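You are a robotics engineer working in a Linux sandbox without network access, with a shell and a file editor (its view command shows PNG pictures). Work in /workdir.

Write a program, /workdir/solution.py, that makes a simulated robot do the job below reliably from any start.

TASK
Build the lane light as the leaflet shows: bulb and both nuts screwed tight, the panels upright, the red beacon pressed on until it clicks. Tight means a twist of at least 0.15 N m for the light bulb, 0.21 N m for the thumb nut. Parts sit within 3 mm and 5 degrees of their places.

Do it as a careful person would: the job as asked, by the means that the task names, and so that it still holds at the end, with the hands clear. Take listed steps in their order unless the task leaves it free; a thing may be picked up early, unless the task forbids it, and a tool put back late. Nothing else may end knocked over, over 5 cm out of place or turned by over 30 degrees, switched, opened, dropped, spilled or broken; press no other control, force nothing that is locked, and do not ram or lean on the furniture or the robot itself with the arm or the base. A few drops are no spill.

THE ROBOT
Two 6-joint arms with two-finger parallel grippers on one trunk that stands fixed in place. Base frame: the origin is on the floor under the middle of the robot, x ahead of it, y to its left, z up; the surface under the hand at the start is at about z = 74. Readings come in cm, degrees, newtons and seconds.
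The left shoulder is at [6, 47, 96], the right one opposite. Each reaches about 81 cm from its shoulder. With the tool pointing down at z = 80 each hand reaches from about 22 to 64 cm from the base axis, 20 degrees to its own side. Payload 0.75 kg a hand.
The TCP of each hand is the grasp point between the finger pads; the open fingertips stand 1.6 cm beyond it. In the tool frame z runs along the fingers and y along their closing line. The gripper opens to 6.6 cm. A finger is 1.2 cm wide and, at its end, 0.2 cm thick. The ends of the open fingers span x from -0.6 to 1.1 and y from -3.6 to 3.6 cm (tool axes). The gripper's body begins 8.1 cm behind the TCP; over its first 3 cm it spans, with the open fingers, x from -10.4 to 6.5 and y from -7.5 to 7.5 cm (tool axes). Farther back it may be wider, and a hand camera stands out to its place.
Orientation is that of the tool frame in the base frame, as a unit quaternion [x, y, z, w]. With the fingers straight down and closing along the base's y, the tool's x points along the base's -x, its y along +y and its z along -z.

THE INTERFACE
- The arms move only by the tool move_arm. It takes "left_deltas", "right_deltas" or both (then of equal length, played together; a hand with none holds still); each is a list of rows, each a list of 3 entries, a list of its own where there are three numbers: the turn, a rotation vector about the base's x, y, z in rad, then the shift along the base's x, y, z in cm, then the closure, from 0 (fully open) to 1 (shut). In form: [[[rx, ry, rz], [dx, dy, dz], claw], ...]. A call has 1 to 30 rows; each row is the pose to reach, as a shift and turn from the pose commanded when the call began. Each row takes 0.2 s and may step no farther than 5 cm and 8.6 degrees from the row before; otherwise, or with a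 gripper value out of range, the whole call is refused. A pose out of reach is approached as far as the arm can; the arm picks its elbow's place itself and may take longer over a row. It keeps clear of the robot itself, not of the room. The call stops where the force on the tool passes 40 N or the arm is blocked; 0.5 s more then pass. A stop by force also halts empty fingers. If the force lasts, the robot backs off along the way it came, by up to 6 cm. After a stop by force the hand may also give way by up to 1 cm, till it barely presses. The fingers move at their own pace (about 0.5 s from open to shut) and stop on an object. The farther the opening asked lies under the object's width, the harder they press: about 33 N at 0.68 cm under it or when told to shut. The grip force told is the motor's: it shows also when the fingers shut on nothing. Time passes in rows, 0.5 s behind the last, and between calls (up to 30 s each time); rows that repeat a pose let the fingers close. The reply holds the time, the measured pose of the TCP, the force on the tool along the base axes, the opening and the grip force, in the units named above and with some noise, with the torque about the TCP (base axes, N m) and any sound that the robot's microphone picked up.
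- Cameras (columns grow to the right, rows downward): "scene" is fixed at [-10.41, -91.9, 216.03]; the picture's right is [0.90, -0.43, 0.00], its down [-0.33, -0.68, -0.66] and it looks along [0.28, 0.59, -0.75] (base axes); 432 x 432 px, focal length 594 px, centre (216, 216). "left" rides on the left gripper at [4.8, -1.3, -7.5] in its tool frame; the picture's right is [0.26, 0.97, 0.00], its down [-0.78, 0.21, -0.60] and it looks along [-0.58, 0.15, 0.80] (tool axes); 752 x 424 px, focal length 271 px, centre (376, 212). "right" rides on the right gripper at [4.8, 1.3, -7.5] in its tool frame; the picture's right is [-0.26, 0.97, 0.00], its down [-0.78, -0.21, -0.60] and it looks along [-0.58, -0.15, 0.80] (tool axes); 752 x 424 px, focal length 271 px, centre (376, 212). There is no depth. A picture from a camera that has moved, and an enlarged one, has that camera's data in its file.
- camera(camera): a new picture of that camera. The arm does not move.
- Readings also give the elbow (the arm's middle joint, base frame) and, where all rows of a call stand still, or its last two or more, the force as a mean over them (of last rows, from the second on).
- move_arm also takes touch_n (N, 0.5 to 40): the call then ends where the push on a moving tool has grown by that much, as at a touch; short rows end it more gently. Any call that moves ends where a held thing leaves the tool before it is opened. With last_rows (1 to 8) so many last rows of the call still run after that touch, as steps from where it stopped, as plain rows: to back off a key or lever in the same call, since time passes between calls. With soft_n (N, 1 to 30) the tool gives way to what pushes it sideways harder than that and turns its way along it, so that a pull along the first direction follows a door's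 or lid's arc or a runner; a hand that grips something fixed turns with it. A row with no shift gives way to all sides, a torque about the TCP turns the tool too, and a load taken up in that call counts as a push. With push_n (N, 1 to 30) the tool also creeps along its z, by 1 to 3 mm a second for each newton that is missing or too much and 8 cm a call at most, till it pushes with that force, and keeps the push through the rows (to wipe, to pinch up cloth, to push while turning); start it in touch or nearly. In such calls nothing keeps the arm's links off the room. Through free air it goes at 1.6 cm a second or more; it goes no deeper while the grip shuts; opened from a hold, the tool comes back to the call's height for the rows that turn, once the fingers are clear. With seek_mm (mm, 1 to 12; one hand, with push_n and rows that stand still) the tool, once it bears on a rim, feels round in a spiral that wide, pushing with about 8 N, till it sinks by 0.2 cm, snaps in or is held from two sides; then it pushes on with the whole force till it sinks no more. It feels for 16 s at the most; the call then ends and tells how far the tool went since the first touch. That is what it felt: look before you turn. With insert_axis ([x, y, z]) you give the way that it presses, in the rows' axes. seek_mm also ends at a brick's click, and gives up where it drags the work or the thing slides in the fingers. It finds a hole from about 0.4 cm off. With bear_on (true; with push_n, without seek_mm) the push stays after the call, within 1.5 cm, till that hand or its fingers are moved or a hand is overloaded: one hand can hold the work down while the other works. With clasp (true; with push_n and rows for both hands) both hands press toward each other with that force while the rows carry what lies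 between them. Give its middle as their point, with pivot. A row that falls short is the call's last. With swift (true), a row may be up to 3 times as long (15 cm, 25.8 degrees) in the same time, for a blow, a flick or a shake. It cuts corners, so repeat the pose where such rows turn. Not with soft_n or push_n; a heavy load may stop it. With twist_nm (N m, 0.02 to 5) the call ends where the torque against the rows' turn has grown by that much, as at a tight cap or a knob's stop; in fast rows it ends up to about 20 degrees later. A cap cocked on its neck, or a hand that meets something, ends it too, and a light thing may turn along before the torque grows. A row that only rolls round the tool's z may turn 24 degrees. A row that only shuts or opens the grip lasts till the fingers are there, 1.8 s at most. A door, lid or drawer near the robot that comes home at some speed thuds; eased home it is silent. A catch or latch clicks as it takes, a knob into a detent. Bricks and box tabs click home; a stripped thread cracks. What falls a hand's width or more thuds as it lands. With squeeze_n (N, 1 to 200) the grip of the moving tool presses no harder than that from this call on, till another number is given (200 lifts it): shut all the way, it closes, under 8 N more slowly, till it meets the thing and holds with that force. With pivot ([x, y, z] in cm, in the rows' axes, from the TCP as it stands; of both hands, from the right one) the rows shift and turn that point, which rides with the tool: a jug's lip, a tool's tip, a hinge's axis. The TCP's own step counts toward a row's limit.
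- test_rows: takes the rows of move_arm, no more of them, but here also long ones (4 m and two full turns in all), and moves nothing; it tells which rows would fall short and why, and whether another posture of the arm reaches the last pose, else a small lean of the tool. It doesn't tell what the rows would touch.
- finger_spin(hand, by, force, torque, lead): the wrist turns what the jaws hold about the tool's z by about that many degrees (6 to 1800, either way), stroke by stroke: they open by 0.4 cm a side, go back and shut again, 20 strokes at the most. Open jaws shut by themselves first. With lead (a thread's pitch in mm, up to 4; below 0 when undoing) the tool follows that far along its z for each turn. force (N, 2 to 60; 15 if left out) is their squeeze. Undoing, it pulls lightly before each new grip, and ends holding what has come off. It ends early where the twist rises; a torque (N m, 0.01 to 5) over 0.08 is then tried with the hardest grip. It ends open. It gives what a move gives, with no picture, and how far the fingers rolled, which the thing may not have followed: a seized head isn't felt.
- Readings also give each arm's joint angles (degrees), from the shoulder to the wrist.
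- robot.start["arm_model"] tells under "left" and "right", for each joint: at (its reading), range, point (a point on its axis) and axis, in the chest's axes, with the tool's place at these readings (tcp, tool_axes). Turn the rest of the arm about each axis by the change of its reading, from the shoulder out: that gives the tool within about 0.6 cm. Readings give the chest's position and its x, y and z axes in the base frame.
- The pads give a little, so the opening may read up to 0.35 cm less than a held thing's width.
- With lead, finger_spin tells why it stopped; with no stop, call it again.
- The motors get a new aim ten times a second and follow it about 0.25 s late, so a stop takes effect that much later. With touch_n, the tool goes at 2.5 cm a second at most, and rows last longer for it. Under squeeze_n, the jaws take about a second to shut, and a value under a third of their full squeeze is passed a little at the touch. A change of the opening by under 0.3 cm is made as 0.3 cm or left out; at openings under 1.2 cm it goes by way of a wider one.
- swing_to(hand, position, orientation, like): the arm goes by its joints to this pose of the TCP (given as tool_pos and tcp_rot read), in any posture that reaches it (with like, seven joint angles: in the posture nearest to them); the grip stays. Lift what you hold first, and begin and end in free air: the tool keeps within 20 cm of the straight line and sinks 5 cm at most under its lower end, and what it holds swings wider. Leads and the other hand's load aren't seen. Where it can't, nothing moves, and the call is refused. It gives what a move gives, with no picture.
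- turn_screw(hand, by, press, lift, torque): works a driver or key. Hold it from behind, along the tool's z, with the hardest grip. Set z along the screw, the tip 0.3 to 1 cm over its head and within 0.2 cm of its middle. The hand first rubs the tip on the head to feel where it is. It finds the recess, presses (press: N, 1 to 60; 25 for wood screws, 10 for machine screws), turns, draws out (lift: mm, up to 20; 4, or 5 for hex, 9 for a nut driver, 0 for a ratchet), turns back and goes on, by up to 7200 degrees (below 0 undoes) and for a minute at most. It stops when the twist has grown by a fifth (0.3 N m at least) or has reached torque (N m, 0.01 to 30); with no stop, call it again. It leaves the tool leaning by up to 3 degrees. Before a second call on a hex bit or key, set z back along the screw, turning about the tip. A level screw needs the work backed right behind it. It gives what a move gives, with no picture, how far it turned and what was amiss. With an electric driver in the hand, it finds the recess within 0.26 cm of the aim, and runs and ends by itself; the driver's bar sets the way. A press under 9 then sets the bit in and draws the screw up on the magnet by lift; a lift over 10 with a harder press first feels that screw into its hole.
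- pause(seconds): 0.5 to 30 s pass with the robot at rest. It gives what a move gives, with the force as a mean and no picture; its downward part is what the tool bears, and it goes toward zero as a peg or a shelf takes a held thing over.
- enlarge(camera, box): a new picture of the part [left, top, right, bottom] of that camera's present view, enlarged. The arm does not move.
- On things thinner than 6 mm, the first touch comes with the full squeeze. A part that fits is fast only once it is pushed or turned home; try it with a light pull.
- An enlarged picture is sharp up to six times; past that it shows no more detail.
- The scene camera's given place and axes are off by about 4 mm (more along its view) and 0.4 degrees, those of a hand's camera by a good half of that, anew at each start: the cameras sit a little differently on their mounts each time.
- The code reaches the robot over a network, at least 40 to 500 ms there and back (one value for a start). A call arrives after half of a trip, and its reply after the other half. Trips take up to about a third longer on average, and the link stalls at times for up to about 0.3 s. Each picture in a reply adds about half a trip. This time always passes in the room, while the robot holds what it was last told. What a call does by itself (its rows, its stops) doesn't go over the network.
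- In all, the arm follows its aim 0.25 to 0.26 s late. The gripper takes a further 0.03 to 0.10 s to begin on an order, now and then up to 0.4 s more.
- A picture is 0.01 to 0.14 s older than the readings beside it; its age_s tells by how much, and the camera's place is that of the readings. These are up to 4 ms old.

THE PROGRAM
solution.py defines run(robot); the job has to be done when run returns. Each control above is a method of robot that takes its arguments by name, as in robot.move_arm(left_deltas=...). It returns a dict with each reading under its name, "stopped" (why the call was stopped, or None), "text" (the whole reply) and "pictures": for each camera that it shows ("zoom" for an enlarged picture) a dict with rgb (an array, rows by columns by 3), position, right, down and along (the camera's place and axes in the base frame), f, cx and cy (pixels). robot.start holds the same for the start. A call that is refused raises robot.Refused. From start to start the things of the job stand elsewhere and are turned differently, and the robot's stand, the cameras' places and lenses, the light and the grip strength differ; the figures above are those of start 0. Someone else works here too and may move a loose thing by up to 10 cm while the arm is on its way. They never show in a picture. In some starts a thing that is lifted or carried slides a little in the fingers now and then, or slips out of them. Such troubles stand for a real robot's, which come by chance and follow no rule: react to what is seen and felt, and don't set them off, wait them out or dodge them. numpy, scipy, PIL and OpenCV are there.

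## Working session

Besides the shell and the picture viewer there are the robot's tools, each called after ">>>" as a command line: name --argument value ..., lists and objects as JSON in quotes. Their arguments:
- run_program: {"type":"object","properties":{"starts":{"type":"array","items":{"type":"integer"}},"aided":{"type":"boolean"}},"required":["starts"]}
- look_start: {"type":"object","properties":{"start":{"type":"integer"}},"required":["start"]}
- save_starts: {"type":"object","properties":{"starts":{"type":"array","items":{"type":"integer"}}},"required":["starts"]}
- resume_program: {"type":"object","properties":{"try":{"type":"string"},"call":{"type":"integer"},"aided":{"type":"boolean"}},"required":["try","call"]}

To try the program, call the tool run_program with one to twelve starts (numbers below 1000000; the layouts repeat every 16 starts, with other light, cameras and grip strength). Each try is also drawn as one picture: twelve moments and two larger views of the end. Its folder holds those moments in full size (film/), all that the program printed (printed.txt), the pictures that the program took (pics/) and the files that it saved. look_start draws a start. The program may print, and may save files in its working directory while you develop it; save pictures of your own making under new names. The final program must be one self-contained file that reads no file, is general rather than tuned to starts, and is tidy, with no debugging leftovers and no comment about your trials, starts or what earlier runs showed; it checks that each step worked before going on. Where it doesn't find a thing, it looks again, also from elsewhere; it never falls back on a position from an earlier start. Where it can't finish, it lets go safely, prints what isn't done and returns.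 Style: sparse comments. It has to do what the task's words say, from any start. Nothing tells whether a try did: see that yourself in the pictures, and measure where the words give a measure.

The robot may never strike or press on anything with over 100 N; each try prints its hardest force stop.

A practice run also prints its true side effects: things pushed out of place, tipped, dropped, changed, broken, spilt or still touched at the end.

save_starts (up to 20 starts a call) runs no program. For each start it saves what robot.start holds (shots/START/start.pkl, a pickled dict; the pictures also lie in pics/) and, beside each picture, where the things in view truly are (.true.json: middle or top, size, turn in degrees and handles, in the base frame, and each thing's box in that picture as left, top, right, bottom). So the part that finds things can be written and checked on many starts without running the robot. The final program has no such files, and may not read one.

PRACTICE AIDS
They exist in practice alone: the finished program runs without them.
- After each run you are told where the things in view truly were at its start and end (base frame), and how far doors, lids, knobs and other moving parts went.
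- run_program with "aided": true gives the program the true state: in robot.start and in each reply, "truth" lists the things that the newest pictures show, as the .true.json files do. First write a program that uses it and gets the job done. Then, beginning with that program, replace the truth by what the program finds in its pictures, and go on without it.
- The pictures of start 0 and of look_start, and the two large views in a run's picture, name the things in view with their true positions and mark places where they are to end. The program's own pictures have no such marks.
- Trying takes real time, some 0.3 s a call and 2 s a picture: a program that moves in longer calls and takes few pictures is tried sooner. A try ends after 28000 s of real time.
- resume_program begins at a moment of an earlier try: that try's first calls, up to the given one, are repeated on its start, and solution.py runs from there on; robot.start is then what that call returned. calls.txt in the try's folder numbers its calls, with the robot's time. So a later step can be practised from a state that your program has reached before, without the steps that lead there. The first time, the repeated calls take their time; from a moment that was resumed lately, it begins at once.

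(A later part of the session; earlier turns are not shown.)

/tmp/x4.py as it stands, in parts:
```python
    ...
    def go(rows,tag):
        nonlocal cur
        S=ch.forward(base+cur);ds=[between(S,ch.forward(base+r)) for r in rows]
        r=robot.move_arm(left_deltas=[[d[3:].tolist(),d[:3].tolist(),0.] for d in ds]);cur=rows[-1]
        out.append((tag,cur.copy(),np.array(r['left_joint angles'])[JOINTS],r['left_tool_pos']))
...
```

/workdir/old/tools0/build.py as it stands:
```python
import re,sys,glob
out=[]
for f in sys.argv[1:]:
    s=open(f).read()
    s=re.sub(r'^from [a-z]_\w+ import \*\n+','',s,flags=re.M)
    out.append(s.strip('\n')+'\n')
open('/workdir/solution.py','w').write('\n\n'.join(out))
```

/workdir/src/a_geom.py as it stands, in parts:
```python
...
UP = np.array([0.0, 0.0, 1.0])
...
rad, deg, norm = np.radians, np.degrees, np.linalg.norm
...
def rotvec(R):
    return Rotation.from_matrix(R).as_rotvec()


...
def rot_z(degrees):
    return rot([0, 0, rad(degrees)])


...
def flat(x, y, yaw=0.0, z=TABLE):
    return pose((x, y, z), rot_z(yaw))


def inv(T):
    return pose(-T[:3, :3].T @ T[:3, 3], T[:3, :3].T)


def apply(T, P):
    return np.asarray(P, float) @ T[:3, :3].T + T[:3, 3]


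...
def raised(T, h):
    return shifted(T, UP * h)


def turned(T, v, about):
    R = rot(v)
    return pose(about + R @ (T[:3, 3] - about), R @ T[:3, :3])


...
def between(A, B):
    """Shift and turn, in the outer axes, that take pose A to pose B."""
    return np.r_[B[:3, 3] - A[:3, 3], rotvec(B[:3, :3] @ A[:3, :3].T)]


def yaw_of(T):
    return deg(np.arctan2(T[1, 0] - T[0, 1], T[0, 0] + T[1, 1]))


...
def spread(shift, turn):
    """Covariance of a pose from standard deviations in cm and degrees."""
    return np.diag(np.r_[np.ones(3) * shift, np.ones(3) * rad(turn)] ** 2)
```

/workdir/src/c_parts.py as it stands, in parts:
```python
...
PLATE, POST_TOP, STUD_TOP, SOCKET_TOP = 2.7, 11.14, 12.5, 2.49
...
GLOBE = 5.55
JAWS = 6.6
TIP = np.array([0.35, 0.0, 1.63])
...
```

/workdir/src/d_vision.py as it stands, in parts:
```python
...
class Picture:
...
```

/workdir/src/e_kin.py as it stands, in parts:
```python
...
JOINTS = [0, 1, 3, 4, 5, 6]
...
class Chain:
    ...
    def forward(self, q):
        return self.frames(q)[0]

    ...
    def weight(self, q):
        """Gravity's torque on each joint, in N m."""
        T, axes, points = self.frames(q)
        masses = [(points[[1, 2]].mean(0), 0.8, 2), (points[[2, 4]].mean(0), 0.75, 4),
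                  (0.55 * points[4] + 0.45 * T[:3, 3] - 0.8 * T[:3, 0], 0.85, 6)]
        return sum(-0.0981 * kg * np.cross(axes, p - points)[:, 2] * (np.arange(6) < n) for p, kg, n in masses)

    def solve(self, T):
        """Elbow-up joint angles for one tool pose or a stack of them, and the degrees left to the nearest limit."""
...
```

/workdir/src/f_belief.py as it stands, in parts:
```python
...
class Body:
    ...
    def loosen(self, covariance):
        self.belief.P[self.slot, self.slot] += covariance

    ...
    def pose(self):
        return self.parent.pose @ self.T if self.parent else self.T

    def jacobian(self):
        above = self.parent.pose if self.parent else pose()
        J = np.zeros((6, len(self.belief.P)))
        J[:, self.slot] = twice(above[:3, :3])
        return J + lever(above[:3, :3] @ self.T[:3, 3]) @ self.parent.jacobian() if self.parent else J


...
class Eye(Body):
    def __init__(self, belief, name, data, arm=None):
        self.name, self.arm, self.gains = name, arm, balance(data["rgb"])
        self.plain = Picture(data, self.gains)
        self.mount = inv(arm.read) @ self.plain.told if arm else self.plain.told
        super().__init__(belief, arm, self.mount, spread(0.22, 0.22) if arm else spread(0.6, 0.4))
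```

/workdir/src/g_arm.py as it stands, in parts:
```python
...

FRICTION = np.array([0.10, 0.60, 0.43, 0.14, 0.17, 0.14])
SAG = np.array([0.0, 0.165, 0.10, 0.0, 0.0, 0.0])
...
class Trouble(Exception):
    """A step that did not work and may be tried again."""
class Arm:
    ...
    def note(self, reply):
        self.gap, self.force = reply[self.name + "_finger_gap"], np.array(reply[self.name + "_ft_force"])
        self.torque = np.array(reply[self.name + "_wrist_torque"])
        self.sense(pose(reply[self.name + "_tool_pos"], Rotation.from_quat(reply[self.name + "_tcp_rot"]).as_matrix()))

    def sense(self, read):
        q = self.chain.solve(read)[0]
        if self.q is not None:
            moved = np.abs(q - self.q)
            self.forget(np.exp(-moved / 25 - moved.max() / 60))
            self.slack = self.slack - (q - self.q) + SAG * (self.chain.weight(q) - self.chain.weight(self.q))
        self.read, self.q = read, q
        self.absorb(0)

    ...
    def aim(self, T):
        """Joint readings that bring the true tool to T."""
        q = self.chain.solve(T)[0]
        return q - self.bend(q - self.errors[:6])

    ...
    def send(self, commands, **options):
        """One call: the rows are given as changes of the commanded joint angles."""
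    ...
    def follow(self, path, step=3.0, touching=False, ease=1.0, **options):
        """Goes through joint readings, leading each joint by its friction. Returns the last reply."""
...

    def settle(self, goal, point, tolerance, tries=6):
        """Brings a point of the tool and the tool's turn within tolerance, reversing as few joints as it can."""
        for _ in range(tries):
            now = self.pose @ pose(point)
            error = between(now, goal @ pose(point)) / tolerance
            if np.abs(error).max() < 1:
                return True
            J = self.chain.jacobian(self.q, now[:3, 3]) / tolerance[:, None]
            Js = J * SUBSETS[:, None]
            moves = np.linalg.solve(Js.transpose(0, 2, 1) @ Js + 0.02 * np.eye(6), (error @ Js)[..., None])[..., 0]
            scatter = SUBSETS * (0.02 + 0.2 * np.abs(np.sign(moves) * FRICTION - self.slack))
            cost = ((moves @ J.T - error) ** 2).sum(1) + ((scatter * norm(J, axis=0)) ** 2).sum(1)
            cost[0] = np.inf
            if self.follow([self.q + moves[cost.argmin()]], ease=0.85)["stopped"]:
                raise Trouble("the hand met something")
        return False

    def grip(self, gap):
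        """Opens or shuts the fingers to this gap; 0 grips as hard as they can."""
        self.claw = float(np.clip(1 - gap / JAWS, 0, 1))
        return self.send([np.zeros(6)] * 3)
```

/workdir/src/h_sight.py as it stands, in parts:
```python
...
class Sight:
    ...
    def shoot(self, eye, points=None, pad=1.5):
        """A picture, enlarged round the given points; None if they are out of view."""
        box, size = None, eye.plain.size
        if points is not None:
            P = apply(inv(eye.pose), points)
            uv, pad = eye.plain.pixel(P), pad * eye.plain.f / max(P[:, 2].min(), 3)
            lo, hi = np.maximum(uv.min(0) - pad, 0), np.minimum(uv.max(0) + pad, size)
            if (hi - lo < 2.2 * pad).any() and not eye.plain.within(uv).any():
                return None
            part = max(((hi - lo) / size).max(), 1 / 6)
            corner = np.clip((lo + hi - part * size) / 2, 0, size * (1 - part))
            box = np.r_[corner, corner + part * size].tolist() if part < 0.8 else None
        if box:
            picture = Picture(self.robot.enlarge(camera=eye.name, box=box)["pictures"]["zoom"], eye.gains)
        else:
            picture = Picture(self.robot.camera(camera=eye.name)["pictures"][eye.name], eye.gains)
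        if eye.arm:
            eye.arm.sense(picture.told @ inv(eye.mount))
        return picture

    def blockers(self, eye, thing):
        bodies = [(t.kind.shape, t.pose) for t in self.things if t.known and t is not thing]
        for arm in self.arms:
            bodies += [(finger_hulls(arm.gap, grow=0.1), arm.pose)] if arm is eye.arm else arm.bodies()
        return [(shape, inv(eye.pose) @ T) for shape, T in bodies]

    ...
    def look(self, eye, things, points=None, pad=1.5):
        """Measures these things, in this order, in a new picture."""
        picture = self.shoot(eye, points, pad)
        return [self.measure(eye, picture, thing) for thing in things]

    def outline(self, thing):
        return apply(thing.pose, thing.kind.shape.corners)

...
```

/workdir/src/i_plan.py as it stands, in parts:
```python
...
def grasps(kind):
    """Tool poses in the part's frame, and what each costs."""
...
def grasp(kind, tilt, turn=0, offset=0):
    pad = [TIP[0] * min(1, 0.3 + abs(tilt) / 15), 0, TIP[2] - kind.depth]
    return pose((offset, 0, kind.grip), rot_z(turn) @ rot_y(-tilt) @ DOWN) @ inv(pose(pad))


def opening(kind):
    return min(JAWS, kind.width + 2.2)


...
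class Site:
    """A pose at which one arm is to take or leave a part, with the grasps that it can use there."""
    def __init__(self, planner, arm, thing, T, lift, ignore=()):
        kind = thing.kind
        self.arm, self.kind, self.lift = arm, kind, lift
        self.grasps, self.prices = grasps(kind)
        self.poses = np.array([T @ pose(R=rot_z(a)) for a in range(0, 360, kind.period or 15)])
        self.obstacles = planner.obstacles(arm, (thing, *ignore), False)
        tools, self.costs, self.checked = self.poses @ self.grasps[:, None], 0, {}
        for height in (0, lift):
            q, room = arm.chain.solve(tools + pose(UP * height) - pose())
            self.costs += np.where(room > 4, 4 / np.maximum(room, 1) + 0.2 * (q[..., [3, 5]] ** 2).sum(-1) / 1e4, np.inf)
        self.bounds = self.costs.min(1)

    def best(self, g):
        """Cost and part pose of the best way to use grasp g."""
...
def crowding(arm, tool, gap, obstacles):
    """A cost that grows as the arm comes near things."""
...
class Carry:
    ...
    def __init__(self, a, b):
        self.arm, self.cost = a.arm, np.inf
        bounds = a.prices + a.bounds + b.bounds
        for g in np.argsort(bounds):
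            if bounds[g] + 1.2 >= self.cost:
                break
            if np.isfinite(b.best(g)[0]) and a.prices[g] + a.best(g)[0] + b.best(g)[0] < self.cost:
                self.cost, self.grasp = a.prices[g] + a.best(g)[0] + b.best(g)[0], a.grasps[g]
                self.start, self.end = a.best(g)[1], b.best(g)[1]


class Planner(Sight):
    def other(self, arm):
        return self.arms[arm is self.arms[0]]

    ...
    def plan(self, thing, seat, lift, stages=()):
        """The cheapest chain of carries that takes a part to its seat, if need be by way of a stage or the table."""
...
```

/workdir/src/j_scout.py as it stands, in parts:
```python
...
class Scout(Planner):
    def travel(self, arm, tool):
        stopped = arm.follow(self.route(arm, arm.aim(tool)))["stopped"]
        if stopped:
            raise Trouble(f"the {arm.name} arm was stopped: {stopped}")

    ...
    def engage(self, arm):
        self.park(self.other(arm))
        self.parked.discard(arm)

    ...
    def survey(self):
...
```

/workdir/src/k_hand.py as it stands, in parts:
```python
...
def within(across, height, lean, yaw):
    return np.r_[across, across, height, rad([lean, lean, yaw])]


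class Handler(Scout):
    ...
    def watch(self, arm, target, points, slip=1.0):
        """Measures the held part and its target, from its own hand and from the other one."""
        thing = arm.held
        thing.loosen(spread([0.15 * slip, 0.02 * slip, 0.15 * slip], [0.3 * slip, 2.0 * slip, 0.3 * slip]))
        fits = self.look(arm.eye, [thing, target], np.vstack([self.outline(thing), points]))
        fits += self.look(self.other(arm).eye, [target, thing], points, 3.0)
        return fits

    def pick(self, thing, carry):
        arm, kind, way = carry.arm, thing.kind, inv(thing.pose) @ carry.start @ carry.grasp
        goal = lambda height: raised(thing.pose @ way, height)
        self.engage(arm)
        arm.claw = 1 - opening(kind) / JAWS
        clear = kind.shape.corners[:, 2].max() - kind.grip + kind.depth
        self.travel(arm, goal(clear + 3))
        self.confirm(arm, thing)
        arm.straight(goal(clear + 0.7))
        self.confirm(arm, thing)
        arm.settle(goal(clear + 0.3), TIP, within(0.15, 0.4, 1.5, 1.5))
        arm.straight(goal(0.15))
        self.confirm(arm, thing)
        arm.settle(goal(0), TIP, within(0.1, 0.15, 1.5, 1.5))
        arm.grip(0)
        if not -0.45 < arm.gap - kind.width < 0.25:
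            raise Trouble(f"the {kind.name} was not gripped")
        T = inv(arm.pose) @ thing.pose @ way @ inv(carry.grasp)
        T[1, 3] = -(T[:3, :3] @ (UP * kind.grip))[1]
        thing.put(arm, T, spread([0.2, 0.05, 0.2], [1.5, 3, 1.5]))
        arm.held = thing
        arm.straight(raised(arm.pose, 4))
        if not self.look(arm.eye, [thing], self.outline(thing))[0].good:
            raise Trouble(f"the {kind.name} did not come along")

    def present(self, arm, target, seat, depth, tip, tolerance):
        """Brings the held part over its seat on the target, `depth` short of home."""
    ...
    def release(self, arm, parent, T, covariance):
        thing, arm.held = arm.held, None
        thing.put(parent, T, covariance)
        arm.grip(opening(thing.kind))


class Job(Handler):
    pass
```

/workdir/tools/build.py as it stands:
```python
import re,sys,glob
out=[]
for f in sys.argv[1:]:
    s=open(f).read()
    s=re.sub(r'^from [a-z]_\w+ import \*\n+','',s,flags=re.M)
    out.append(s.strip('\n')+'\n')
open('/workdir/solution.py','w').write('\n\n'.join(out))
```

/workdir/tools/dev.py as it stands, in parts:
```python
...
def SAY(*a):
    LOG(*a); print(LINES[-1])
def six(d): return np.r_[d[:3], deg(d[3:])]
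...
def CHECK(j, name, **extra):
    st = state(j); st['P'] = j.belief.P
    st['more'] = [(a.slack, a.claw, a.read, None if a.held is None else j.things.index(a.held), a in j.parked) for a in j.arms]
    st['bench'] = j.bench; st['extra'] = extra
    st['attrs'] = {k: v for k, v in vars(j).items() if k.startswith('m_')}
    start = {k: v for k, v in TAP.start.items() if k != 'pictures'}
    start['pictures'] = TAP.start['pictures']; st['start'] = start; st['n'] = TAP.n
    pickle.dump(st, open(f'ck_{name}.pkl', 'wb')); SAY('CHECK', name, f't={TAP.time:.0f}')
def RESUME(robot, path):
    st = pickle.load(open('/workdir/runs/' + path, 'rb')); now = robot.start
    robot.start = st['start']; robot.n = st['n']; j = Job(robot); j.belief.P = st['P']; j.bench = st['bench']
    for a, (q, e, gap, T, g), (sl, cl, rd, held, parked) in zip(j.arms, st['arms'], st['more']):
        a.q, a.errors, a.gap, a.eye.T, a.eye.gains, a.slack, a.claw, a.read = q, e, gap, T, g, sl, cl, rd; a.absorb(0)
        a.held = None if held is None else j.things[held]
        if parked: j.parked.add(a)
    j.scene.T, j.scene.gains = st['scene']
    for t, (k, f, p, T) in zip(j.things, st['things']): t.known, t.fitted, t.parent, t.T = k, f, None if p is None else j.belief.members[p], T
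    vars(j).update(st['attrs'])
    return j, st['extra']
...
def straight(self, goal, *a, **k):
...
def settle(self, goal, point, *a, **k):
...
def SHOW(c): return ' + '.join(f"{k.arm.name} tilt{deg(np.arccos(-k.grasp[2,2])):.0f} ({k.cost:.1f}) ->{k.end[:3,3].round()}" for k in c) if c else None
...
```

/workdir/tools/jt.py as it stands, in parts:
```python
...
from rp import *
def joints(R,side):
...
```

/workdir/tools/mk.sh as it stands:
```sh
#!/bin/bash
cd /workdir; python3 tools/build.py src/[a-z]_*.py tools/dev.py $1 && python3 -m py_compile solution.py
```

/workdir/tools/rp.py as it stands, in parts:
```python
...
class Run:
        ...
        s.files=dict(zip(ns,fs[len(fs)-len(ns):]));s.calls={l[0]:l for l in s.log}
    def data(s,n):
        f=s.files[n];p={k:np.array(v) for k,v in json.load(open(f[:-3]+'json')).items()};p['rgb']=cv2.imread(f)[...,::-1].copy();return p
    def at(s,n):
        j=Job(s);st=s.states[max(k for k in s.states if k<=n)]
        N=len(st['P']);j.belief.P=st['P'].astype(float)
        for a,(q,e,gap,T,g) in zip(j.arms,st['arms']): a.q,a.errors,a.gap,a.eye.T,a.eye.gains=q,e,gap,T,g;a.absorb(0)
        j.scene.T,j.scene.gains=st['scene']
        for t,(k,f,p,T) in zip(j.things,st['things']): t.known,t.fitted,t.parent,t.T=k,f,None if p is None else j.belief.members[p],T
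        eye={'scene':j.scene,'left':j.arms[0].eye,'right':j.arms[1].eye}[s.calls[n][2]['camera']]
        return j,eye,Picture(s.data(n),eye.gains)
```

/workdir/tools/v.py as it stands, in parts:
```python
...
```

```bash
cd /workdir && python3 - <<'E'
s=open('src/g_arm.py').read()
s=s.replace("FRICTION = np.array([0.10, 0.60, 0.43, 0.14, 0.17, 0.14])","FRICTION = np.array([0.09, 0.75, 0.43, 0.13, 0.24, 0.15])")
a=s.index("        self.sense(pose(reply");b=s.index("        if self.q is not None:")
s=s[:a]+'''        q = np.array(reply[self.name + "_joint angles"])[JOINTS]
        place = self.chain.forward(q)[:3, 3]
        J = self.chain.jacobian(q, place)[:3]
        self.sense(q + J.T @ np.linalg.solve(J @ J.T + 0.7 * np.eye(3), reply[self.name + "_tool_pos"] - place))

    def sense(self, q):
'''+s[b:]
s=s.replace("self.read, self.q = read, q","self.q = q")
s=s.replace("tolerance, tries=6)","tolerance, tries=10)")
open('src/g_arm.py','w').write(s)
s=open('src/h_sight.py').read()
s=s.replace("eye.arm.sense(picture.told @ inv(eye.mount))","eye.arm.sense(eye.arm.chain.solve(picture.told @ inv(eye.mount))[0])")
open('src/h_sight.py','w').write(s)
s=open('src/f_belief.py').read()
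s=s.replace("inv(arm.read)","inv(arm.pose)")
open('src/f_belief.py','w').write(s)
s=open('tools/dev.py').read()
s=s.replace("a.slack, a.claw, a.read, None","a.slack, a.claw, a.eye.mount, None").replace("a.slack, a.claw, a.read =","a.slack, a.claw, a.eye.mount =")
open('tools/dev.py','w').write(s)
E
cat > /tmp/t7.py <<'E'
import sys;sys.path.insert(0,'/workdir/tools')
from rp import *
for n in range(16):
    st=pickle.load(open(f'/workdir/shots/{n}/start.pkl','rb'))
    class F: start=st
    j=Job(F)
    for a in j.arms:
        T=pose(st[a.name+'_tool_pos'],Rotation.from_quat(st[a.name+'_tcp_rot']).as_matrix())
        if n<8: print(n,a.name[0],six(between(a.pose,T)),a.eye.mount[:3,3],deg(rotvec(a.eye.mount[:3,:3])))
R=Run('011/13');j=Job(R);a=j.arms[0]
E=np.array([six(between(a.chain.forward(np.array(r['left_joint angles'])[JOINTS]),pose(r['left_tool_pos'],Rotation.from_quat(r['left_tcp_rot']).as_matrix()))) for n,nm,k,r in R.log if nm=='move_arm'])
print(E.mean(0),E.std(0))
E
python3 /tmp/t7.py
```

```text
0 l [ 0.02 -0.03  0.   -0.01 -0.07  0.01] [ 4.85 -1.24 -7.58] [-31.14 -24.03  72.49]
0 r [-0.01 -0.02  0.01 -0.04 -0.02  0.02] [ 4.79  1.15 -7.46] [-25.57 -33.39 100.9 ]
1 l [-0.01  0.02  0.01 -0.05 -0.1   0.1 ] [ 4.96 -1.23 -7.51] [-31.28 -23.97  72.34]
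1 r [ 0.01  0.04  0.02  0.01 -0.08  0.02] [ 4.77  1.18 -7.47] [-25.85 -33.39 100.74]
2 l [ 0.04 -0.02 -0.02  0.01  0.01  0.04] [ 4.86 -1.25 -7.54] [-31.11 -23.97  72.43]
2 r [ 0.01  0.02  0.    0.01 -0.11 -0.09] [ 4.78  1.2  -7.44] [-25.66 -33.41 100.86]
3 l [ 0.    0.01 -0.02  0.03 -0.02  0.06] [ 4.84 -1.23 -7.52] [-31.24 -23.95  72.42]
3 r [ 0.01 -0.    0.01 -0.02 -0.07 -0.04] [ 4.77  1.17 -7.46] [-25.72 -33.39 100.89]
4 l [-0.01 -0.01 -0.01  0.08 -0.08 -0.  ] [ 4.88 -1.24 -7.55] [-31.26 -24.05  72.39]
4 r [ 0.   -0.01  0.02  0.04 -0.02 -0.05] [ 4.74  1.16 -7.46] [-25.74 -33.49 100.85]
5 l [ 0.01  0.01 -0.02  0.08 -0.11 -0.03] [ 4.87 -1.23 -7.52] [-31.22 -24.02  72.41]
5 r [ 0.02  0.02  0.   -0.   -0.12  0.05] [ 4.79  1.2  -7.43] [-25.77 -33.44 100.84]
6 l [-0.    0.02  0.01  0.08  0.02 -0.03] [ 4.9  -1.22 -7.54] [-31.17 -23.86  72.42]
6 r [ 0.02  0.02 -0.    0.02  0.    0.05] [ 4.74  1.18 -7.46] [-25.63 -33.29 100.79]
7 l [ 0.01  0.01 -0.01 -0.01 -0.09  0.09] [ 4.86 -1.22 -7.56] [-31.11 -24.03  72.39]
7 r [-0.03  0.01  0.01  0.01 -0.01 -0.01] [ 4.81  1.18 -7.44] [-25.65 -33.4  100.84]
[ 0.01 -0.    0.02 -0.06 -0.02  0.05] [0.02 0.02 0.03 0.06 0.05 0.09]
```

```bash
cd /workdir && python3 - <<'E'
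s=open('src/h_sight.py').read()
a=s.index("        if box:\n            picture");b=s.index("    def blockers")
s=s[:a]+'''        if box:
            return Picture(self.robot.enlarge(camera=eye.name, box=box)["pictures"]["zoom"], eye.gains)
        return Picture(self.robot.camera(camera=eye.name)["pictures"][eye.name], eye.gains)

'''+s[b:]
open('src/h_sight.py','w').write(s)
s=open('src/i_plan.py').read()
s=s.replace("self.arm, self.kind, self.lift = arm, kind, lift","self.arm, self.kind, self.T = arm, kind, T")
s=s.replace("self.start, self.end = a.best(g)[1], b.best(g)[1]","self.start, self.end, self.site = inv(a.T) @ a.best(g)[1], inv(b.T) @ b.best(g)[1], b.T")
open('src/i_plan.py','w').write(s)
s=open('src/k_hand.py').read()
s=s.replace("inv(thing.pose) @ carry.start @ carry.grasp","carry.start @ carry.grasp")
s=s.replace("thing.pose @ way @ inv(carry.grasp)","thing.pose @ carry.start")
open('src/k_hand.py','w').write(s)
for f in ('tools/dev.py','tools/pl.py'):
    s=open(f).read().replace("k.end[:","k.site[:");open(f,'w').write(s)
E
cat > /tmp/x3.py <<'E'
def REL(j,t,target=None):
    T=inv((target or j.lamp).pose)@t.pose
    return np.r_[T[:3,3],deg(T[:2,2])]
@traced
def run(robot):
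    j=Job(robot)
    j.survey(); CHECK(j,'survey')
    seat=pose((0,0,0.5+GLOBE))
    c=j.plan(j.bulb,j.lamp.pose@seat,4); SAY(SHOW(c))
    k=c[0]; arm=k.arm
    j.pick(j.bulb,k)
    seat=seat@k.end
    goal=j.present(arm,j.lamp,seat,SOCKET_TOP-0.5,[(0,0,-GLOBE)],within(.1,.3,1.,5.))
    CHECK(j,'over',seat=seat)
    pts=apply(j.lamp.pose,[(0,0,2),(0,0,6)])
    for h in (-.2,-.8,-1.2,-1.6,-2.0,-2.4):
        arm.straight(goal(h),touching=h<-.3)
        a=REL(j,j.bulb); j.watch(arm,j.lamp,pts,.5); SAY(h,a,REL(j,j.bulb),'F',arm.force,'slack',arm.slack)
        if REL(j,j.bulb)[2]-GLOBE-SOCKET_TOP>h+.7: break
    CHECK(j,'in',seat=seat)
E
tools/mk.sh /tmp/x3.py
```

```text
(no output)
```

>>> run_program --starts '[13]'

```text
start 13: the program ran to its end; ended at 92 s after 73 calls; force stops 0; side effects: light bulb is still touched; picture: runs/013_start13/film.png
truly, at the start (base frame, cm): side panel middle [40.8, 25.1, 79.9], turned -73.0 degrees; number panel middle [49.4, 27.7, 79.9], turned -73.0 degrees; side panel middle [45.1, 26.4, 79.9], turned -73.0 degrees; number panel middle [53.7, 29.0, 79.9], turned -73.0 degrees; lamp roof middle [48.9, -20.3, 75.2], turned -78.0 degrees; light bulb middle [30.5, 9.1, 75.9], turned 146.0 degrees; thumb nut middle [23.9, -26.0, 74.7], turned 112.0 degrees; thumb nut middle [25.0, -33.3, 74.7], turned 106.0 degrees; red beacon middle [33.8, -30.7, 76.4], turned -69.0 degrees; bulb holder middle [28.0, -15.0, 75.0], turned -90.0 degrees; panel rack middle [47.5, 27.1, 75.0], turned -73.0 degrees
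truly, at the end (base frame, cm): side panel middle [40.8, 25.1, 79.9], turned -73.0 degrees; number panel middle [49.4, 27.7, 79.9], turned -73.0 degrees; side panel middle [45.1, 26.4, 79.9], turned -73.0 degrees; number panel middle [53.7, 29.0, 79.9], turned -73.0 degrees; lamp roof middle [48.9, -20.3, 75.2], turned -78.0 degrees; light bulb middle [41.0, 4.0, 82.2], turned -163.0 degrees; thumb nut middle [23.9, -26.0, 74.7], turned 112.0 degrees; thumb nut middle [25.0, -33.3, 74.7], turned 106.0 degrees; red beacon middle [33.8, -30.7, 76.4], turned -69.0 degrees; bulb holder middle [28.0, -15.0, 75.0], turned -90.0 degrees; panel rack middle [47.5, 27.1, 75.0], turned -73.0 degrees; leaflet middle [71.6, 15.4, 87.3], turned -94.0 degrees
[28] CHECK survey t=34
[28] left tilt42 (7.3) ->[41.  4. 83.]
[58] CHECK over t=73
[61] -0.20 [-0.02  0.2   7.83 -0.11  0.21] [-0.05  0.21  7.82  0.01  0.19] F [ 0.9 -0.8  2.4] slack [ 0.09  0.75 -0.15  0.13 -0.24 -0.15]
[64] -0.80 [-0.11  0.05  7.24 -0.11 -0.38] [-0.09  0.04  7.25 -0.04 -0.36] F [-0.3  2.1  1.2] slack [-0.06  0.8  -0.57  0.02 -0.46  0.26]
[67] -1.20 [-0.02 -0.01  7.   -0.12 -0.57] [-0.01 -0.01  7.03  0.02 -0.44] F [-3.7  3.1  4.3] slack [-0.18  0.85 -0.31 -0.17 -0.56  0.97]
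[70] -1.60 [ 0.01 -0.01  7.03 -0.47 -0.39] [ 0.   -0.01  7.03 -0.   -0.32] F [-5.7  4.8 12.6] slack [-0.23  1.33  0.42  0.04 -0.75  0.85]
[73] -2.00 [ 0.01 -0.    7.02 -1.   -0.38] [ 0.   -0.01  7.02 -0.12 -0.29] F [-6.8  5.  16.2] slack [-0.38  1.73  0.24  0.54 -1.06  0.55]
[73] CHECK in t=90
```

```bash
cd /workdir && cat >> tools/dev.py <<'E'
def REL(j,t,target=None):
    T=inv((target or j.lamp).pose)@t.pose
    return np.r_[T[:3,3],deg(T[:2,2])]
def TXT(r): return [l for l in r['text'].split('\n') if l and not l.startswith(('left_','right_','time','chest'))]
E
cat > /tmp/x5.py <<'E'
@traced
def run(robot):
    j,ex=RESUME(robot,'013_start13/ck_in.pkl');arm=j.arms[0];b=j.bulb
    pts=apply(j.lamp.pose,[(0,0,2),(0,0,9)])
    arm.send([np.clip(arm.slack,-FRICTION*.3,FRICTION*.3)-arm.slack]*2); SAY('relaxed',arm.force)
    j.release(arm,j.lamp,inv(j.lamp.pose)@b.pose,spread(.3,3))
    def see():
        b.loosen(spread([.05,.05,.2],.5))
        j.look(arm.eye,[j.lamp,b]); j.look(j.arms[1].eye,[j.lamp,b],pts,3); return REL(j,b)
    SAY('released',see())
    arm.straight(raised(arm.pose,4))
    site=Site(j,arm,b,j.lamp.pose@pose((0,0,7.0)),4)
    g=int(np.argmin(site.prices));SAY(site.best(g)[0])
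    way=inv(site.T)@site.best(g)[1]@site.grasps[g]
    goal=lambda h: j.lamp.pose@pose((0,0,b.T[2,3]+h))@way
    j.travel(arm,goal(4)); see(); arm.straight(goal(1));see(); arm.straight(goal(0));arm.settle(goal(0),TIP,within(.1,.15,1,5));SAY('ready',see(),arm.q)
    CHECK(j,'ready')
    for k in range(10):
        r=robot.finger_spin(hand='left',by=180,force=15,lead=3.6);arm.note(r);arm.slack*=0
        SAY(r['time'],TXT(r),arm.q[5],arm.gap,arm.force,arm.torque,(inv(j.lamp.pose)@arm.pose)[:3,3],see())
        if 'twist' in r['text'] and k>1 and 'ris' in r['text']: break
    CHECK(j,'spun')
E
tools/mk.sh /tmp/x5.py; tail -3 runs/013_start13/calls.txt
```

```text
71 90.3 s move_arm
72 90.3 s enlarge
73 91.6 s enlarge
```

>>> resume_program --try "013_start13" --call 73

```text
start 13: the program ran to its end; ended at 464 s after 45 calls; force stops 0; side effects: none; picture: runs/014_start13/film.png
truly, at the start (base frame, cm): side panel middle [40.8, 25.1, 79.9], turned -73.0 degrees; number panel middle [49.4, 27.7, 79.9], turned -73.0 degrees; side panel middle [45.1, 26.4, 79.9], turned -73.0 degrees; number panel middle [53.7, 29.0, 79.9], turned -73.0 degrees; lamp roof middle [48.9, -20.3, 75.2], turned -78.0 degrees; light bulb middle [30.5, 9.1, 75.9], turned 146.0 degrees; thumb nut middle [23.9, -26.0, 74.7], turned 112.0 degrees; thumb nut middle [25.0, -33.3, 74.7], turned 106.0 degrees; red beacon middle [33.8, -30.7, 76.4], turned -69.0 degrees; bulb holder middle [28.0, -15.0, 75.0], turned -90.0 degrees; panel rack middle [47.5, 27.1, 75.0], turned -73.0 degrees
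truly, at the end (base frame, cm): side panel middle [40.8, 25.1, 79.9], turned -73.0 degrees; number panel middle [49.4, 27.7, 79.9], turned -73.0 degrees; side panel middle [45.1, 26.4, 79.9], turned -73.0 degrees; number panel middle [53.7, 29.0, 79.9], turned -73.0 degrees; lamp roof middle [48.9, -20.3, 75.2], turned -78.0 degrees; light bulb middle [41.0, 4.0, 81.3], turned 18.0 degrees; thumb nut middle [23.9, -26.0, 74.7], turned 112.0 degrees; thumb nut middle [25.0, -33.3, 74.7], turned 106.0 degrees; red beacon middle [33.8, -30.7, 76.4], turned -69.0 degrees; bulb holder middle [28.0, -15.0, 75.0], turned -90.0 degrees; panel rack middle [47.5, 27.1, 75.0], turned -73.0 degrees; leaflet middle [71.6, 15.4, 87.3], turned -94.0 degrees
[74] relaxed [ 0.  -0.9  4.3]
[77] released [-0.01  0.01  7.04  0.18  0.16]
[78] 1.15
[88] ready [-0.01  0.01  7.04  0.27  0.21] [51.72 48.08 55.7  -1.39 74.61 33.7 ]
[88] CHECK ready t=108
[91] 119.00 ['fingers rolled: 180.0', 'strokes: 2'] -146.00 6.59 [ 3.3 -3.4 -0.3] [0.   0.04 0.02] [-0.31  0.12  7.74] [-0.01 -0.01  6.86  0.32  0.29]
[94] 166.20 ['fingers rolled: 180.0', 'strokes: 5'] -88.70 6.59 [-0.5  2.7  0.6] [-0.08 -0.05  0.01] [0.11 0.15 6.38] [-0.03 -0.03  6.69  0.16  0.03]
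[97] 205.30 ['fingers rolled: 180.0', 'strokes: 4'] -86.80 6.16 [-3.4  4.3  0. ] [-0.08 -0.08  0.  ] [-0.07 -0.02  6.72] [-0.05 -0.03  6.5   0.25  0.05]
[100] 230.20 ['fingers rolled: 180.0', 'strokes: 2'] -85.90 6.55 [ 1.7 -3.   0.4] [0.11 0.05 0.02] [-0.02 -0.13  6.7 ] [-0.05 -0.04  6.32  0.24  0.06]
[103] 276.00 ['fingers rolled: 180.0', 'strokes: 4'] -85.20 6.59 [-1.6  2.5 -0.3] [-0.02 -0.04 -0.01] [-0.12 -0.08  6.47] [-0.05 -0.03  6.13  0.54  0.07]
[106] 307.40 ['fingers rolled: 10.0', 'strokes: 3', 'stopped: it turns too hard, or the strokes slip, at about 1.10 N m'] -122.90 6.44 [ 2.  -2.8  0.4] [0.06 0.12 0.01] [-0.01 -0.03  6.3 ] [-0.09 -0.04  6.08  0.28  0.21]
[109] 366.70 ['fingers rolled: 11.0', 'strokes: 3', 'stopped: it turns too hard, or the strokes slip, at about 0.84 N m'] -134.60 6.59 [-1.3  1.  -0.7] [0.02 0.03 0.04] [0.3  0.01 5.89] [-0.11 -0.04  6.06  0.25  0.3 ]
[112] 413.30 ['fingers rolled: 12.0', 'strokes: 3', 'stopped: it turns too hard, or the strokes slip, at about 1.18 N m'] 18.10 6.55 [ 3.1 -3.7 -0.3] [0.08 0.09 0.  ] [ 0.46 -0.24  5.96] [-0.02  0.01  6.19  1.03  0.57]
[115] 438.10 ['fingers rolled: 12.0', 'strokes: 3', 'stopped: it turns too hard, or the strokes slip, at about 1.12 N m'] -21.80 6.20 [-3.8  4.4 -1.3] [-0.09 -0.03  0.01] [ 0.12 -0.43  6.25] [-0.05 -0.02  6.1   0.58 -0.22]
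[118] 463.30 ['fingers rolled: 14.0', 'strokes: 3', 'stopped: it turns too hard, or the strokes slip, at about 0.86 N m'] -61.70 6.20 [ 0.2 -1.3  0.3] [0.07 0.08 0.01] [-0.25 -0.6   6.18] [-0.04 -0.05  6.13  0.43 -0.21]
[118] CHECK spun t=463
```

```bash
cd /workdir
cat > /tmp/t8.py <<'E'
import sys;sys.path.insert(0,'/workdir/tools')
from jt import *
for run,lo in (('012/13',3),('012/4',3),('013/13',56)):
    R=Run(run);j=Job(R);ch=j.arms[0].chain;S=[];Tq=[]
    for n,rows,dc,dq,sl,q,r in joints(R,'left'):
        if n<lo: continue
        qq=np.array(r['left_joint angles'])[JOINTS];J=ch.jacobian(qq,ch.forward(qq)[:3,3])*57.3
        Tq.append(-J.T@np.r_[np.array(r['left_ft_force'])/100,r['left_wrist_torque']]);S.append(sl+q-qq)
    S,Tq=np.array(S),np.array(Tq);print(run,'weight',ch.weight(qq))
    for k in range(6):
        p=np.polyfit(S[:,k],Tq[:,k],1);print(' j',k,f'k={p[0]:.3f} Nm/deg  slack0={-p[1]/p[0]:.2f} resid {np.std(Tq[:,k]-np.polyval(p,S[:,k]))/abs(p[0]):.2f}deg  sd slack {S[:,k].std():.2f}  torque range {Tq[:,k].min():.2f} {Tq[:,k].max():.2f}')
E
python3 /tmp/t8.py; head -3 runs/014_start13/calls.txt; tail -1 runs/014_start13/calls.txt
```

```text
012/13 weight [ 0.    6.71  3.55  0.06  0.27 -0.  ]
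 j 0 k=0.261 Nm/deg  slack0=0.50 resid 0.93deg  sd slack 0.13  torque range -0.60 0.67
 j 1 k=0.132 Nm/deg  slack0=2.95 resid 2.53deg  sd slack 0.63  torque range -1.27 0.67
 j 2 k=1.680 Nm/deg  slack0=-0.13 resid 0.36deg  sd slack 0.41  torque range -1.73 1.72
 j 3 k=0.057 Nm/deg  slack0=-1.11 resid 1.37deg  sd slack 0.19  torque range -0.20 0.22
 j 4 k=-0.896 Nm/deg  slack0=-0.30 resid 0.52deg  sd slack 0.31  torque range -0.91 1.00
 j 5 k=0.031 Nm/deg  slack0=1.14 resid 0.84deg  sd slack 0.24  torque range -0.07 0.07
012/4 weight [ 0.    6.69  3.55  0.06  0.27 -0.  ]
 j 0 k=0.099 Nm/deg  slack0=0.11 resid 2.63deg  sd slack 0.11  torque range -0.52 0.86
 j 1 k=0.085 Nm/deg  slack0=3.58 resid 3.88deg  sd slack 0.61  torque range -1.22 0.82
 j 2 k=1.936 Nm/deg  slack0=-0.52 resid 0.25deg  sd slack 0.39  torque range -1.68 1.42
 j 3 k=0.088 Nm/deg  slack0=-0.92 resid 0.91deg  sd slack 0.22  torque range -0.21 0.21
 j 4 k=-1.010 Nm/deg  slack0=0.12 resid 0.47deg  sd slack 0.27  torque range -0.89 0.97
 j 5 k=0.030 Nm/deg  slack0=0.68 resid 0.98deg  sd slack 0.19  torque range -0.08 0.07
013/13 weight [ 0.    7.72  3.22  0.41 -0.1  -0.  ]
 j 0 k=3.295 Nm/deg  slack0=0.09 resid 0.10deg  sd slack 0.16  torque range -1.16 0.65
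 j 1 k=7.093 Nm/deg  slack0=2.38 resid 0.08deg  sd slack 0.41  torque range -0.30 7.67
 j 2 k=3.079 Nm/deg  slack0=-0.88 resid 0.19deg  sd slack 0.37  torque range -1.20 2.46
 j 3 k=1.140 Nm/deg  slack0=-0.02 resid 0.11deg  sd slack 0.28  torque range -0.32 0.65
 j 4 k=1.318 Nm/deg  slack0=0.95 resid 0.15deg  sd slack 0.30  torque range -1.33 0.08
 j 5 k=0.094 Nm/deg  slack0=0.63 resid 0.27deg  sd slack 0.36  torque range -0.07 0.04
1 1.6 s move_arm
2 1.7 s enlarge
3 3.4 s move_arm
118 463.9 s enlarge
```

```bash
cd /workdir && python3 - <<'E'
s=open('src/k_hand.py').read()
s=s[:s.index("\n\nclass Job")]
s+='''
    def lower(self, arm, goal, depth):
        """Lowers the held part from its mouth to its seat. Returns how far it stayed short."""
        short = lambda: arm.pose[2, 3] - goal(-depth)[2, 3]
        for height in [-0.5, *np.arange(-1.3, 0.5 - depth, -2.5), -depth - 0.3]:
            arm.straight(goal(height), step=0.6, touching=True)
            if short() > max(depth + height, 0) + 0.35:
                arm.shake(0.8)
                if short() > max(depth + height, 0) + 0.35:
                    break
        return short()

    def arc(self, thing, T):
        """The arm, grasp and range of angles with which a part standing at T is best turned."""
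        best, angles = (0, None), np.arange(0, -360, -10)
        for arm, tilt in itertools.product(self.arms, sorted(range(-48, 49, 6), key=abs)):
            hold, obstacles = grasp(thing.kind, tilt), self.obstacles(arm, [thing], False)
            tools = np.array([T @ pose(R=rot_z(a)) @ hold for a in angles])
            free = np.minimum(*(arm.chain.solve(tools + pose(UP * h) - pose())[1] for h in (0, 2.5))) > 4
            if min(free.sum() * 10, 200) - 2 * abs(tilt) > best[0]:
                free = [ok and np.isfinite(crowding(arm, tool, opening(thing.kind), obstacles)) for ok, tool in zip(free, tools)]
                runs = [(free[i:] + free[:i] + [False]).index(False) for i in range(len(free))]
                span = min(10 * max(runs) - 10, 270)
                if min(span, 200) - 2 * abs(tilt) > best[0]:
                    first = angles[np.argmax(runs)] - (10 * max(runs) - 10 - span) / 2
                    best = min(span, 200) - 2 * abs(tilt), (arm, hold, first, span)
        if best[1] is None:
            raise Trouble(f"no hand can turn the {thing.kind.name}")
        return best[1]

    def height(self, arm, thing):
        """Measures how high a part stands on the lamp."""
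        thing.loosen(spread([0.01, 0.01, 0.15], 0.1))
        points = self.outline(thing)
        self.look(arm.eye, [self.lamp, thing])
        self.look(self.other(arm).eye, [self.lamp, thing], points, 4)
        return thing.T[2, 3]

    def screw(self, thing, xy, home, pitch, squeeze, twist):
        kind, z = thing.kind, thing.T[2, 3]
        arm, hold, first, span = self.arc(thing, self.lamp.pose @ pose((*xy, z)))
        tool = lambda angle, z: self.lamp.pose @ flat(*xy, angle, z) @ hold
        self.engage(arm)
        arm.claw = 1 - opening(kind) / JAWS
        self.travel(arm, tool(first, z + 2.5))
        z = self.height(arm, thing)
        arm.straight(tool(first, z))
        for stroke in range(40):
            z = self.height(arm, thing)
            arm.settle(tool(first, z), TIP, within(0.12, 0.15, 1.5, 4))
            arm.grip(0, squeeze)
            turns = np.linspace(0, span, int(span / 5) + 1)[1:]
            reply = arm.follow([arm.aim(tool(first - a, z - pitch * a / 360)) for a in turns], touching=True, twist_nm=twist)
            done = (first - yaw_of(inv(self.lamp.pose) @ arm.pose @ inv(hold)) + 30) % 360 - 30
            SAY(stroke, z, first, span, done, reply["stopped"], arm.gap, arm.force, arm.torque, TXT(reply))
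            arm.grip(opening(kind))
            z -= pitch * done / 360
            thing.T[2, 3] = z
            if reply["stopped"] and done < 25 and z < home + 0.1:
                break
            arm.follow([arm.aim(tool(first - a, z)) for a in np.linspace(done, 0, int(abs(done) / 5) + 2)[1:]])
        arm.straight(raised(arm.pose, 4))
        return self.height(arm, thing)


class Job(Handler):
    pass
'''
open('src/k_hand.py','w').write(s)
s=open('src/g_arm.py').read()
s=s[:s.index("    def grip(")]+'''    def shake(self, strength):
        """Jiggles the joints about their command, less and less, so that friction lets go."""
        amplitude = strength * (FRICTION + [0.3, 0.0, 0.15, 0.5, 0.5, 0.5])
        phases = np.arange(10)[:, None] * np.pi * np.array([0.5, 1, 1, 1, 0.5, 1]) + [0, 0, np.pi, 0, np.pi / 2, 0]
        return self.send([*(amplitude * np.cos(phases) * np.linspace(1.2, 0.5, 10)[:, None]), np.zeros(6)])

    def grip(self, gap, squeeze=200):
        """Opens the fingers to this gap, or with 0 shuts them with at most this force."""
        self.claw = float(np.clip(1 - gap / JAWS, 0, 1))
        return self.send([np.zeros(6)] * 3, squeeze_n=squeeze)
'''
open('src/g_arm.py','w').write(s)
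E
cat > /tmp/x6.py <<'E'
@traced
def run(robot):
    j,ex=RESUME(robot,'014_start13/ck_ready.pkl');arm=j.arms[0];b=j.bulb
    arm.straight(raised(arm.pose,3))
    SAY('end',j.screw(b,(0,0),6.13,.36,18,.3))
    CHECK(j,'bulb')
    seats=[pose((0,-8.38,0)),pose((0,8.38,0)),flat(5.38,0,90,0),flat(-5.38,0,90,0)]
    for n,(p,seat) in enumerate(zip(j.panels,seats)):
        c=j.plan(p,j.lamp.pose@seat,12);SAY(SHOW(c));k=c[0];arm=k.arm
        j.pick(p,k);seat=seat@k.end;h=p.kind.shape.halves[0,0]
        goal=j.present(arm,j.lamp,seat,POST_TOP,[(-h,0,0),(h,0,0)],within(.1,.3,1.,.6))
        CHECK(j,f'over{n}',seat=seat)
        SAY('short',j.lower(arm,goal,POST_TOP),arm.force,REL(j,p))
        j.release(arm,j.lamp,inv(j.lamp.pose)@p.pose,spread(.2,1))
        arm.straight(raised(arm.pose,4))
        j.look(arm.eye,[j.lamp,p]);j.look(j.other(arm).eye,[j.lamp,p],j.outline(j.lamp));SAY('seated',REL(j,p))
        CHECK(j,f'panel{n}')
E
tools/mk.sh /tmp/x6.py
```

```text
(no output)
```

>>> resume_program --try "014_start13" --call 88

```text
start 13: the program ran to its end; ended at 278 s after 74 calls; force stops 0; side effects: light side0 is still touched; picture: runs/015_start13/film.png
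truly, at the start (base frame, cm): side panel middle [40.8, 25.1, 79.9], turned -73.0 degrees; number panel middle [49.4, 27.7, 79.9], turned -73.0 degrees; side panel middle [45.1, 26.4, 79.9], turned -73.0 degrees; number panel middle [53.7, 29.0, 79.9], turned -73.0 degrees; lamp roof middle [48.9, -20.3, 75.2], turned -78.0 degrees; light bulb middle [30.5, 9.1, 75.9], turned 146.0 degrees; thumb nut middle [23.9, -26.0, 74.7], turned 112.0 degrees; thumb nut middle [25.0, -33.3, 74.7], turned 106.0 degrees; red beacon middle [33.8, -30.7, 76.4], turned -69.0 degrees; bulb holder middle [28.0, -15.0, 75.0], turned -90.0 degrees; panel rack middle [47.5, 27.1, 75.0], turned -73.0 degrees
truly, at the end (base frame, cm): side panel middle [41.0, 25.0, 83.9], turned -73.0 degrees; number panel middle [49.4, 27.7, 79.9], turned -73.0 degrees; side panel middle [45.1, 26.4, 79.9], turned -73.0 degrees; number panel middle [53.7, 29.0, 79.9], turned -73.0 degrees; lamp roof middle [48.9, -20.3, 75.2], turned -78.0 degrees; light bulb middle [41.0, 4.0, 81.3], turned 18.0 degrees; thumb nut middle [23.9, -26.0, 74.7], turned 112.0 degrees; thumb nut middle [25.0, -33.3, 74.7], turned 106.0 degrees; red beacon middle [33.8, -30.7, 76.4], turned -69.0 degrees; panel rack middle [47.5, 27.1, 75.0], turned -73.0 degrees; leaflet middle [71.6, 15.4, 87.3], turned -94.0 degrees; bulb holder middle [28.0, -15.0, 75.0], turned -90.0 degrees
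[104] 0 7.07 -275.00 270 269.94 None 4.33 [ 4.4 -7.9 -0.4] [0.46 0.02 0.06] ["left joints allow a turn about the tool's z of: [40.0, -310.0]"]
[117] 1 6.77 -275.00 270 269.63 None 4.29 [ 6.  -7.9 -0.4] [0.35 0.01 0.03] ["left joints allow a turn about the tool's z of: [40.0, -310.0]"]
[128] 2 6.50 -275.00 270 269.84 None 4.29 [ 4.6 -6.1  6.5] [0.28 0.08 0.09] ["left joints allow a turn about the tool's z of: [40.0, -310.0]"]
[138] 3 6.21 -275.00 270 97.61 stopped in row 29 (left hand): the torque grew by the amount asked; the commanded pose is now the measured one 4.33 [ 3.  -3.   4.4] [ 0.08  0.04 -0.19] ["left joints allow a turn about the tool's z of: [210.0, -130.0]", 'stopped in row 29 (left hand): the torque grew by the amount asked; the commanded pose is now the measured one']
[147] 4 6.11 -275.00 270 3.20 stopped in row 3 (left hand): the torque grew by the amount asked; the commanded pose is now the measured one 4.33 [ 3.5 -3.3  5.6] [ 0.04  0.18 -0.28] ["left joints allow a turn about the tool's z of: [300.0, -40.0]", 'stopped in row 3 (left hand): the torque grew by the amount asked; the commanded pose is now the measured one']
[151] end 6.10
[151] CHECK bulb t=265
[151] left tilt36 (5.5) ->[41. -4. 77.]
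[162] Traceback (most recent call last):
  File "solution.py", line 1492, in run
    try: body(TAP)
         ~~~~^^^^^
  File "solution.py", line 1515, in run
    j.pick(p,k);seat=seat@k.end;h=p.kind.shape.halves[0,0]
    ~~~~~~^^^^^
  File "solution.py", line 1311, in pick
    raise Trouble(f"the {kind.name} did not come along")
<run_path>.Trouble: the side panel did not come along
```

```bash
cd /workdir && sed -n '/CHECK bulb/,/Traceback/p' runs/015_start13/log.txt | cut -c1-150; sed -i 's/def TXT(r).*/def TXT(r): return [l for l in r["text"].split("\\n") if l and not l.startswith(("left","right","time","chest","stopped"))]/' tools/dev.py; python3 - <<'E'
s=open('/workdir/tools/rp.py').read()
s=s.replace("j=Job(s);st=","j=Job(s.origin());st=").replace("    def data(s,n):","""    def origin(s):
        class F: start=s.start if 'arm_model' in s.start and len(s.start.get('pictures',()))==3 else pickle.load(open(glob.glob(s.d+'/ck_*.pkl')[0],'rb'))['start']
        return F
    def data(s,n):""")
open('/workdir/tools/rp.py','w').write(s)
E
S=0.8 W=1810 tools/v.py 015/13 152-162
```

```text
[151] CHECK bulb t=265
[151] left tilt36 (5.5) ->[41. -4. 77.]
[153]     see left side panel ok 64/80 [ 0.05 -0.05  0.12 -0.02 -0.33  0.  ] 0.3s
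[154]   straight left [-0.16  0.04  0.02  0.27 -0.14  0.16] F [1.1 0.5 1.3]
[155]     see left side panel ok 67/86 [-0.    0.    0.01  0.06 -0.17 -0.08] 0.3s
[156]   settle left True 1 [-0.14  0.06  0.42  0.22  0.02  0.23] -> [-0.04  0.13 -0.06  0.16  0.28  0.43]
[157]   straight left [ 0.14  0.06  0.16 -0.03 -0.37  0.13] F [0.5 0.1 1.3]
[158]     see left side panel ok 57/77 [-0.01  0.04 -0.   -0.01  0.06  0.08] 0.3s
[159]   settle left True 1 [ 0.15  0.03  0.32 -0.03 -0.43  0.06] -> [ 0.08 -0.02 -0.02 -0.18 -0.41 -0.13]
[160]   grip left (0,) gap 0.27 32.50
[161]   straight left [ 0.1  -0.12 -0.13 -0.3   0.14  0.1 ] F [ 0.2  0.  -3.7]
[162]     see left side panel NO 40/71 [ 0.03 -0.04  0.06  0.02 -0.15  0.28] 0.2s
[162] Traceback (most recent call last):
```

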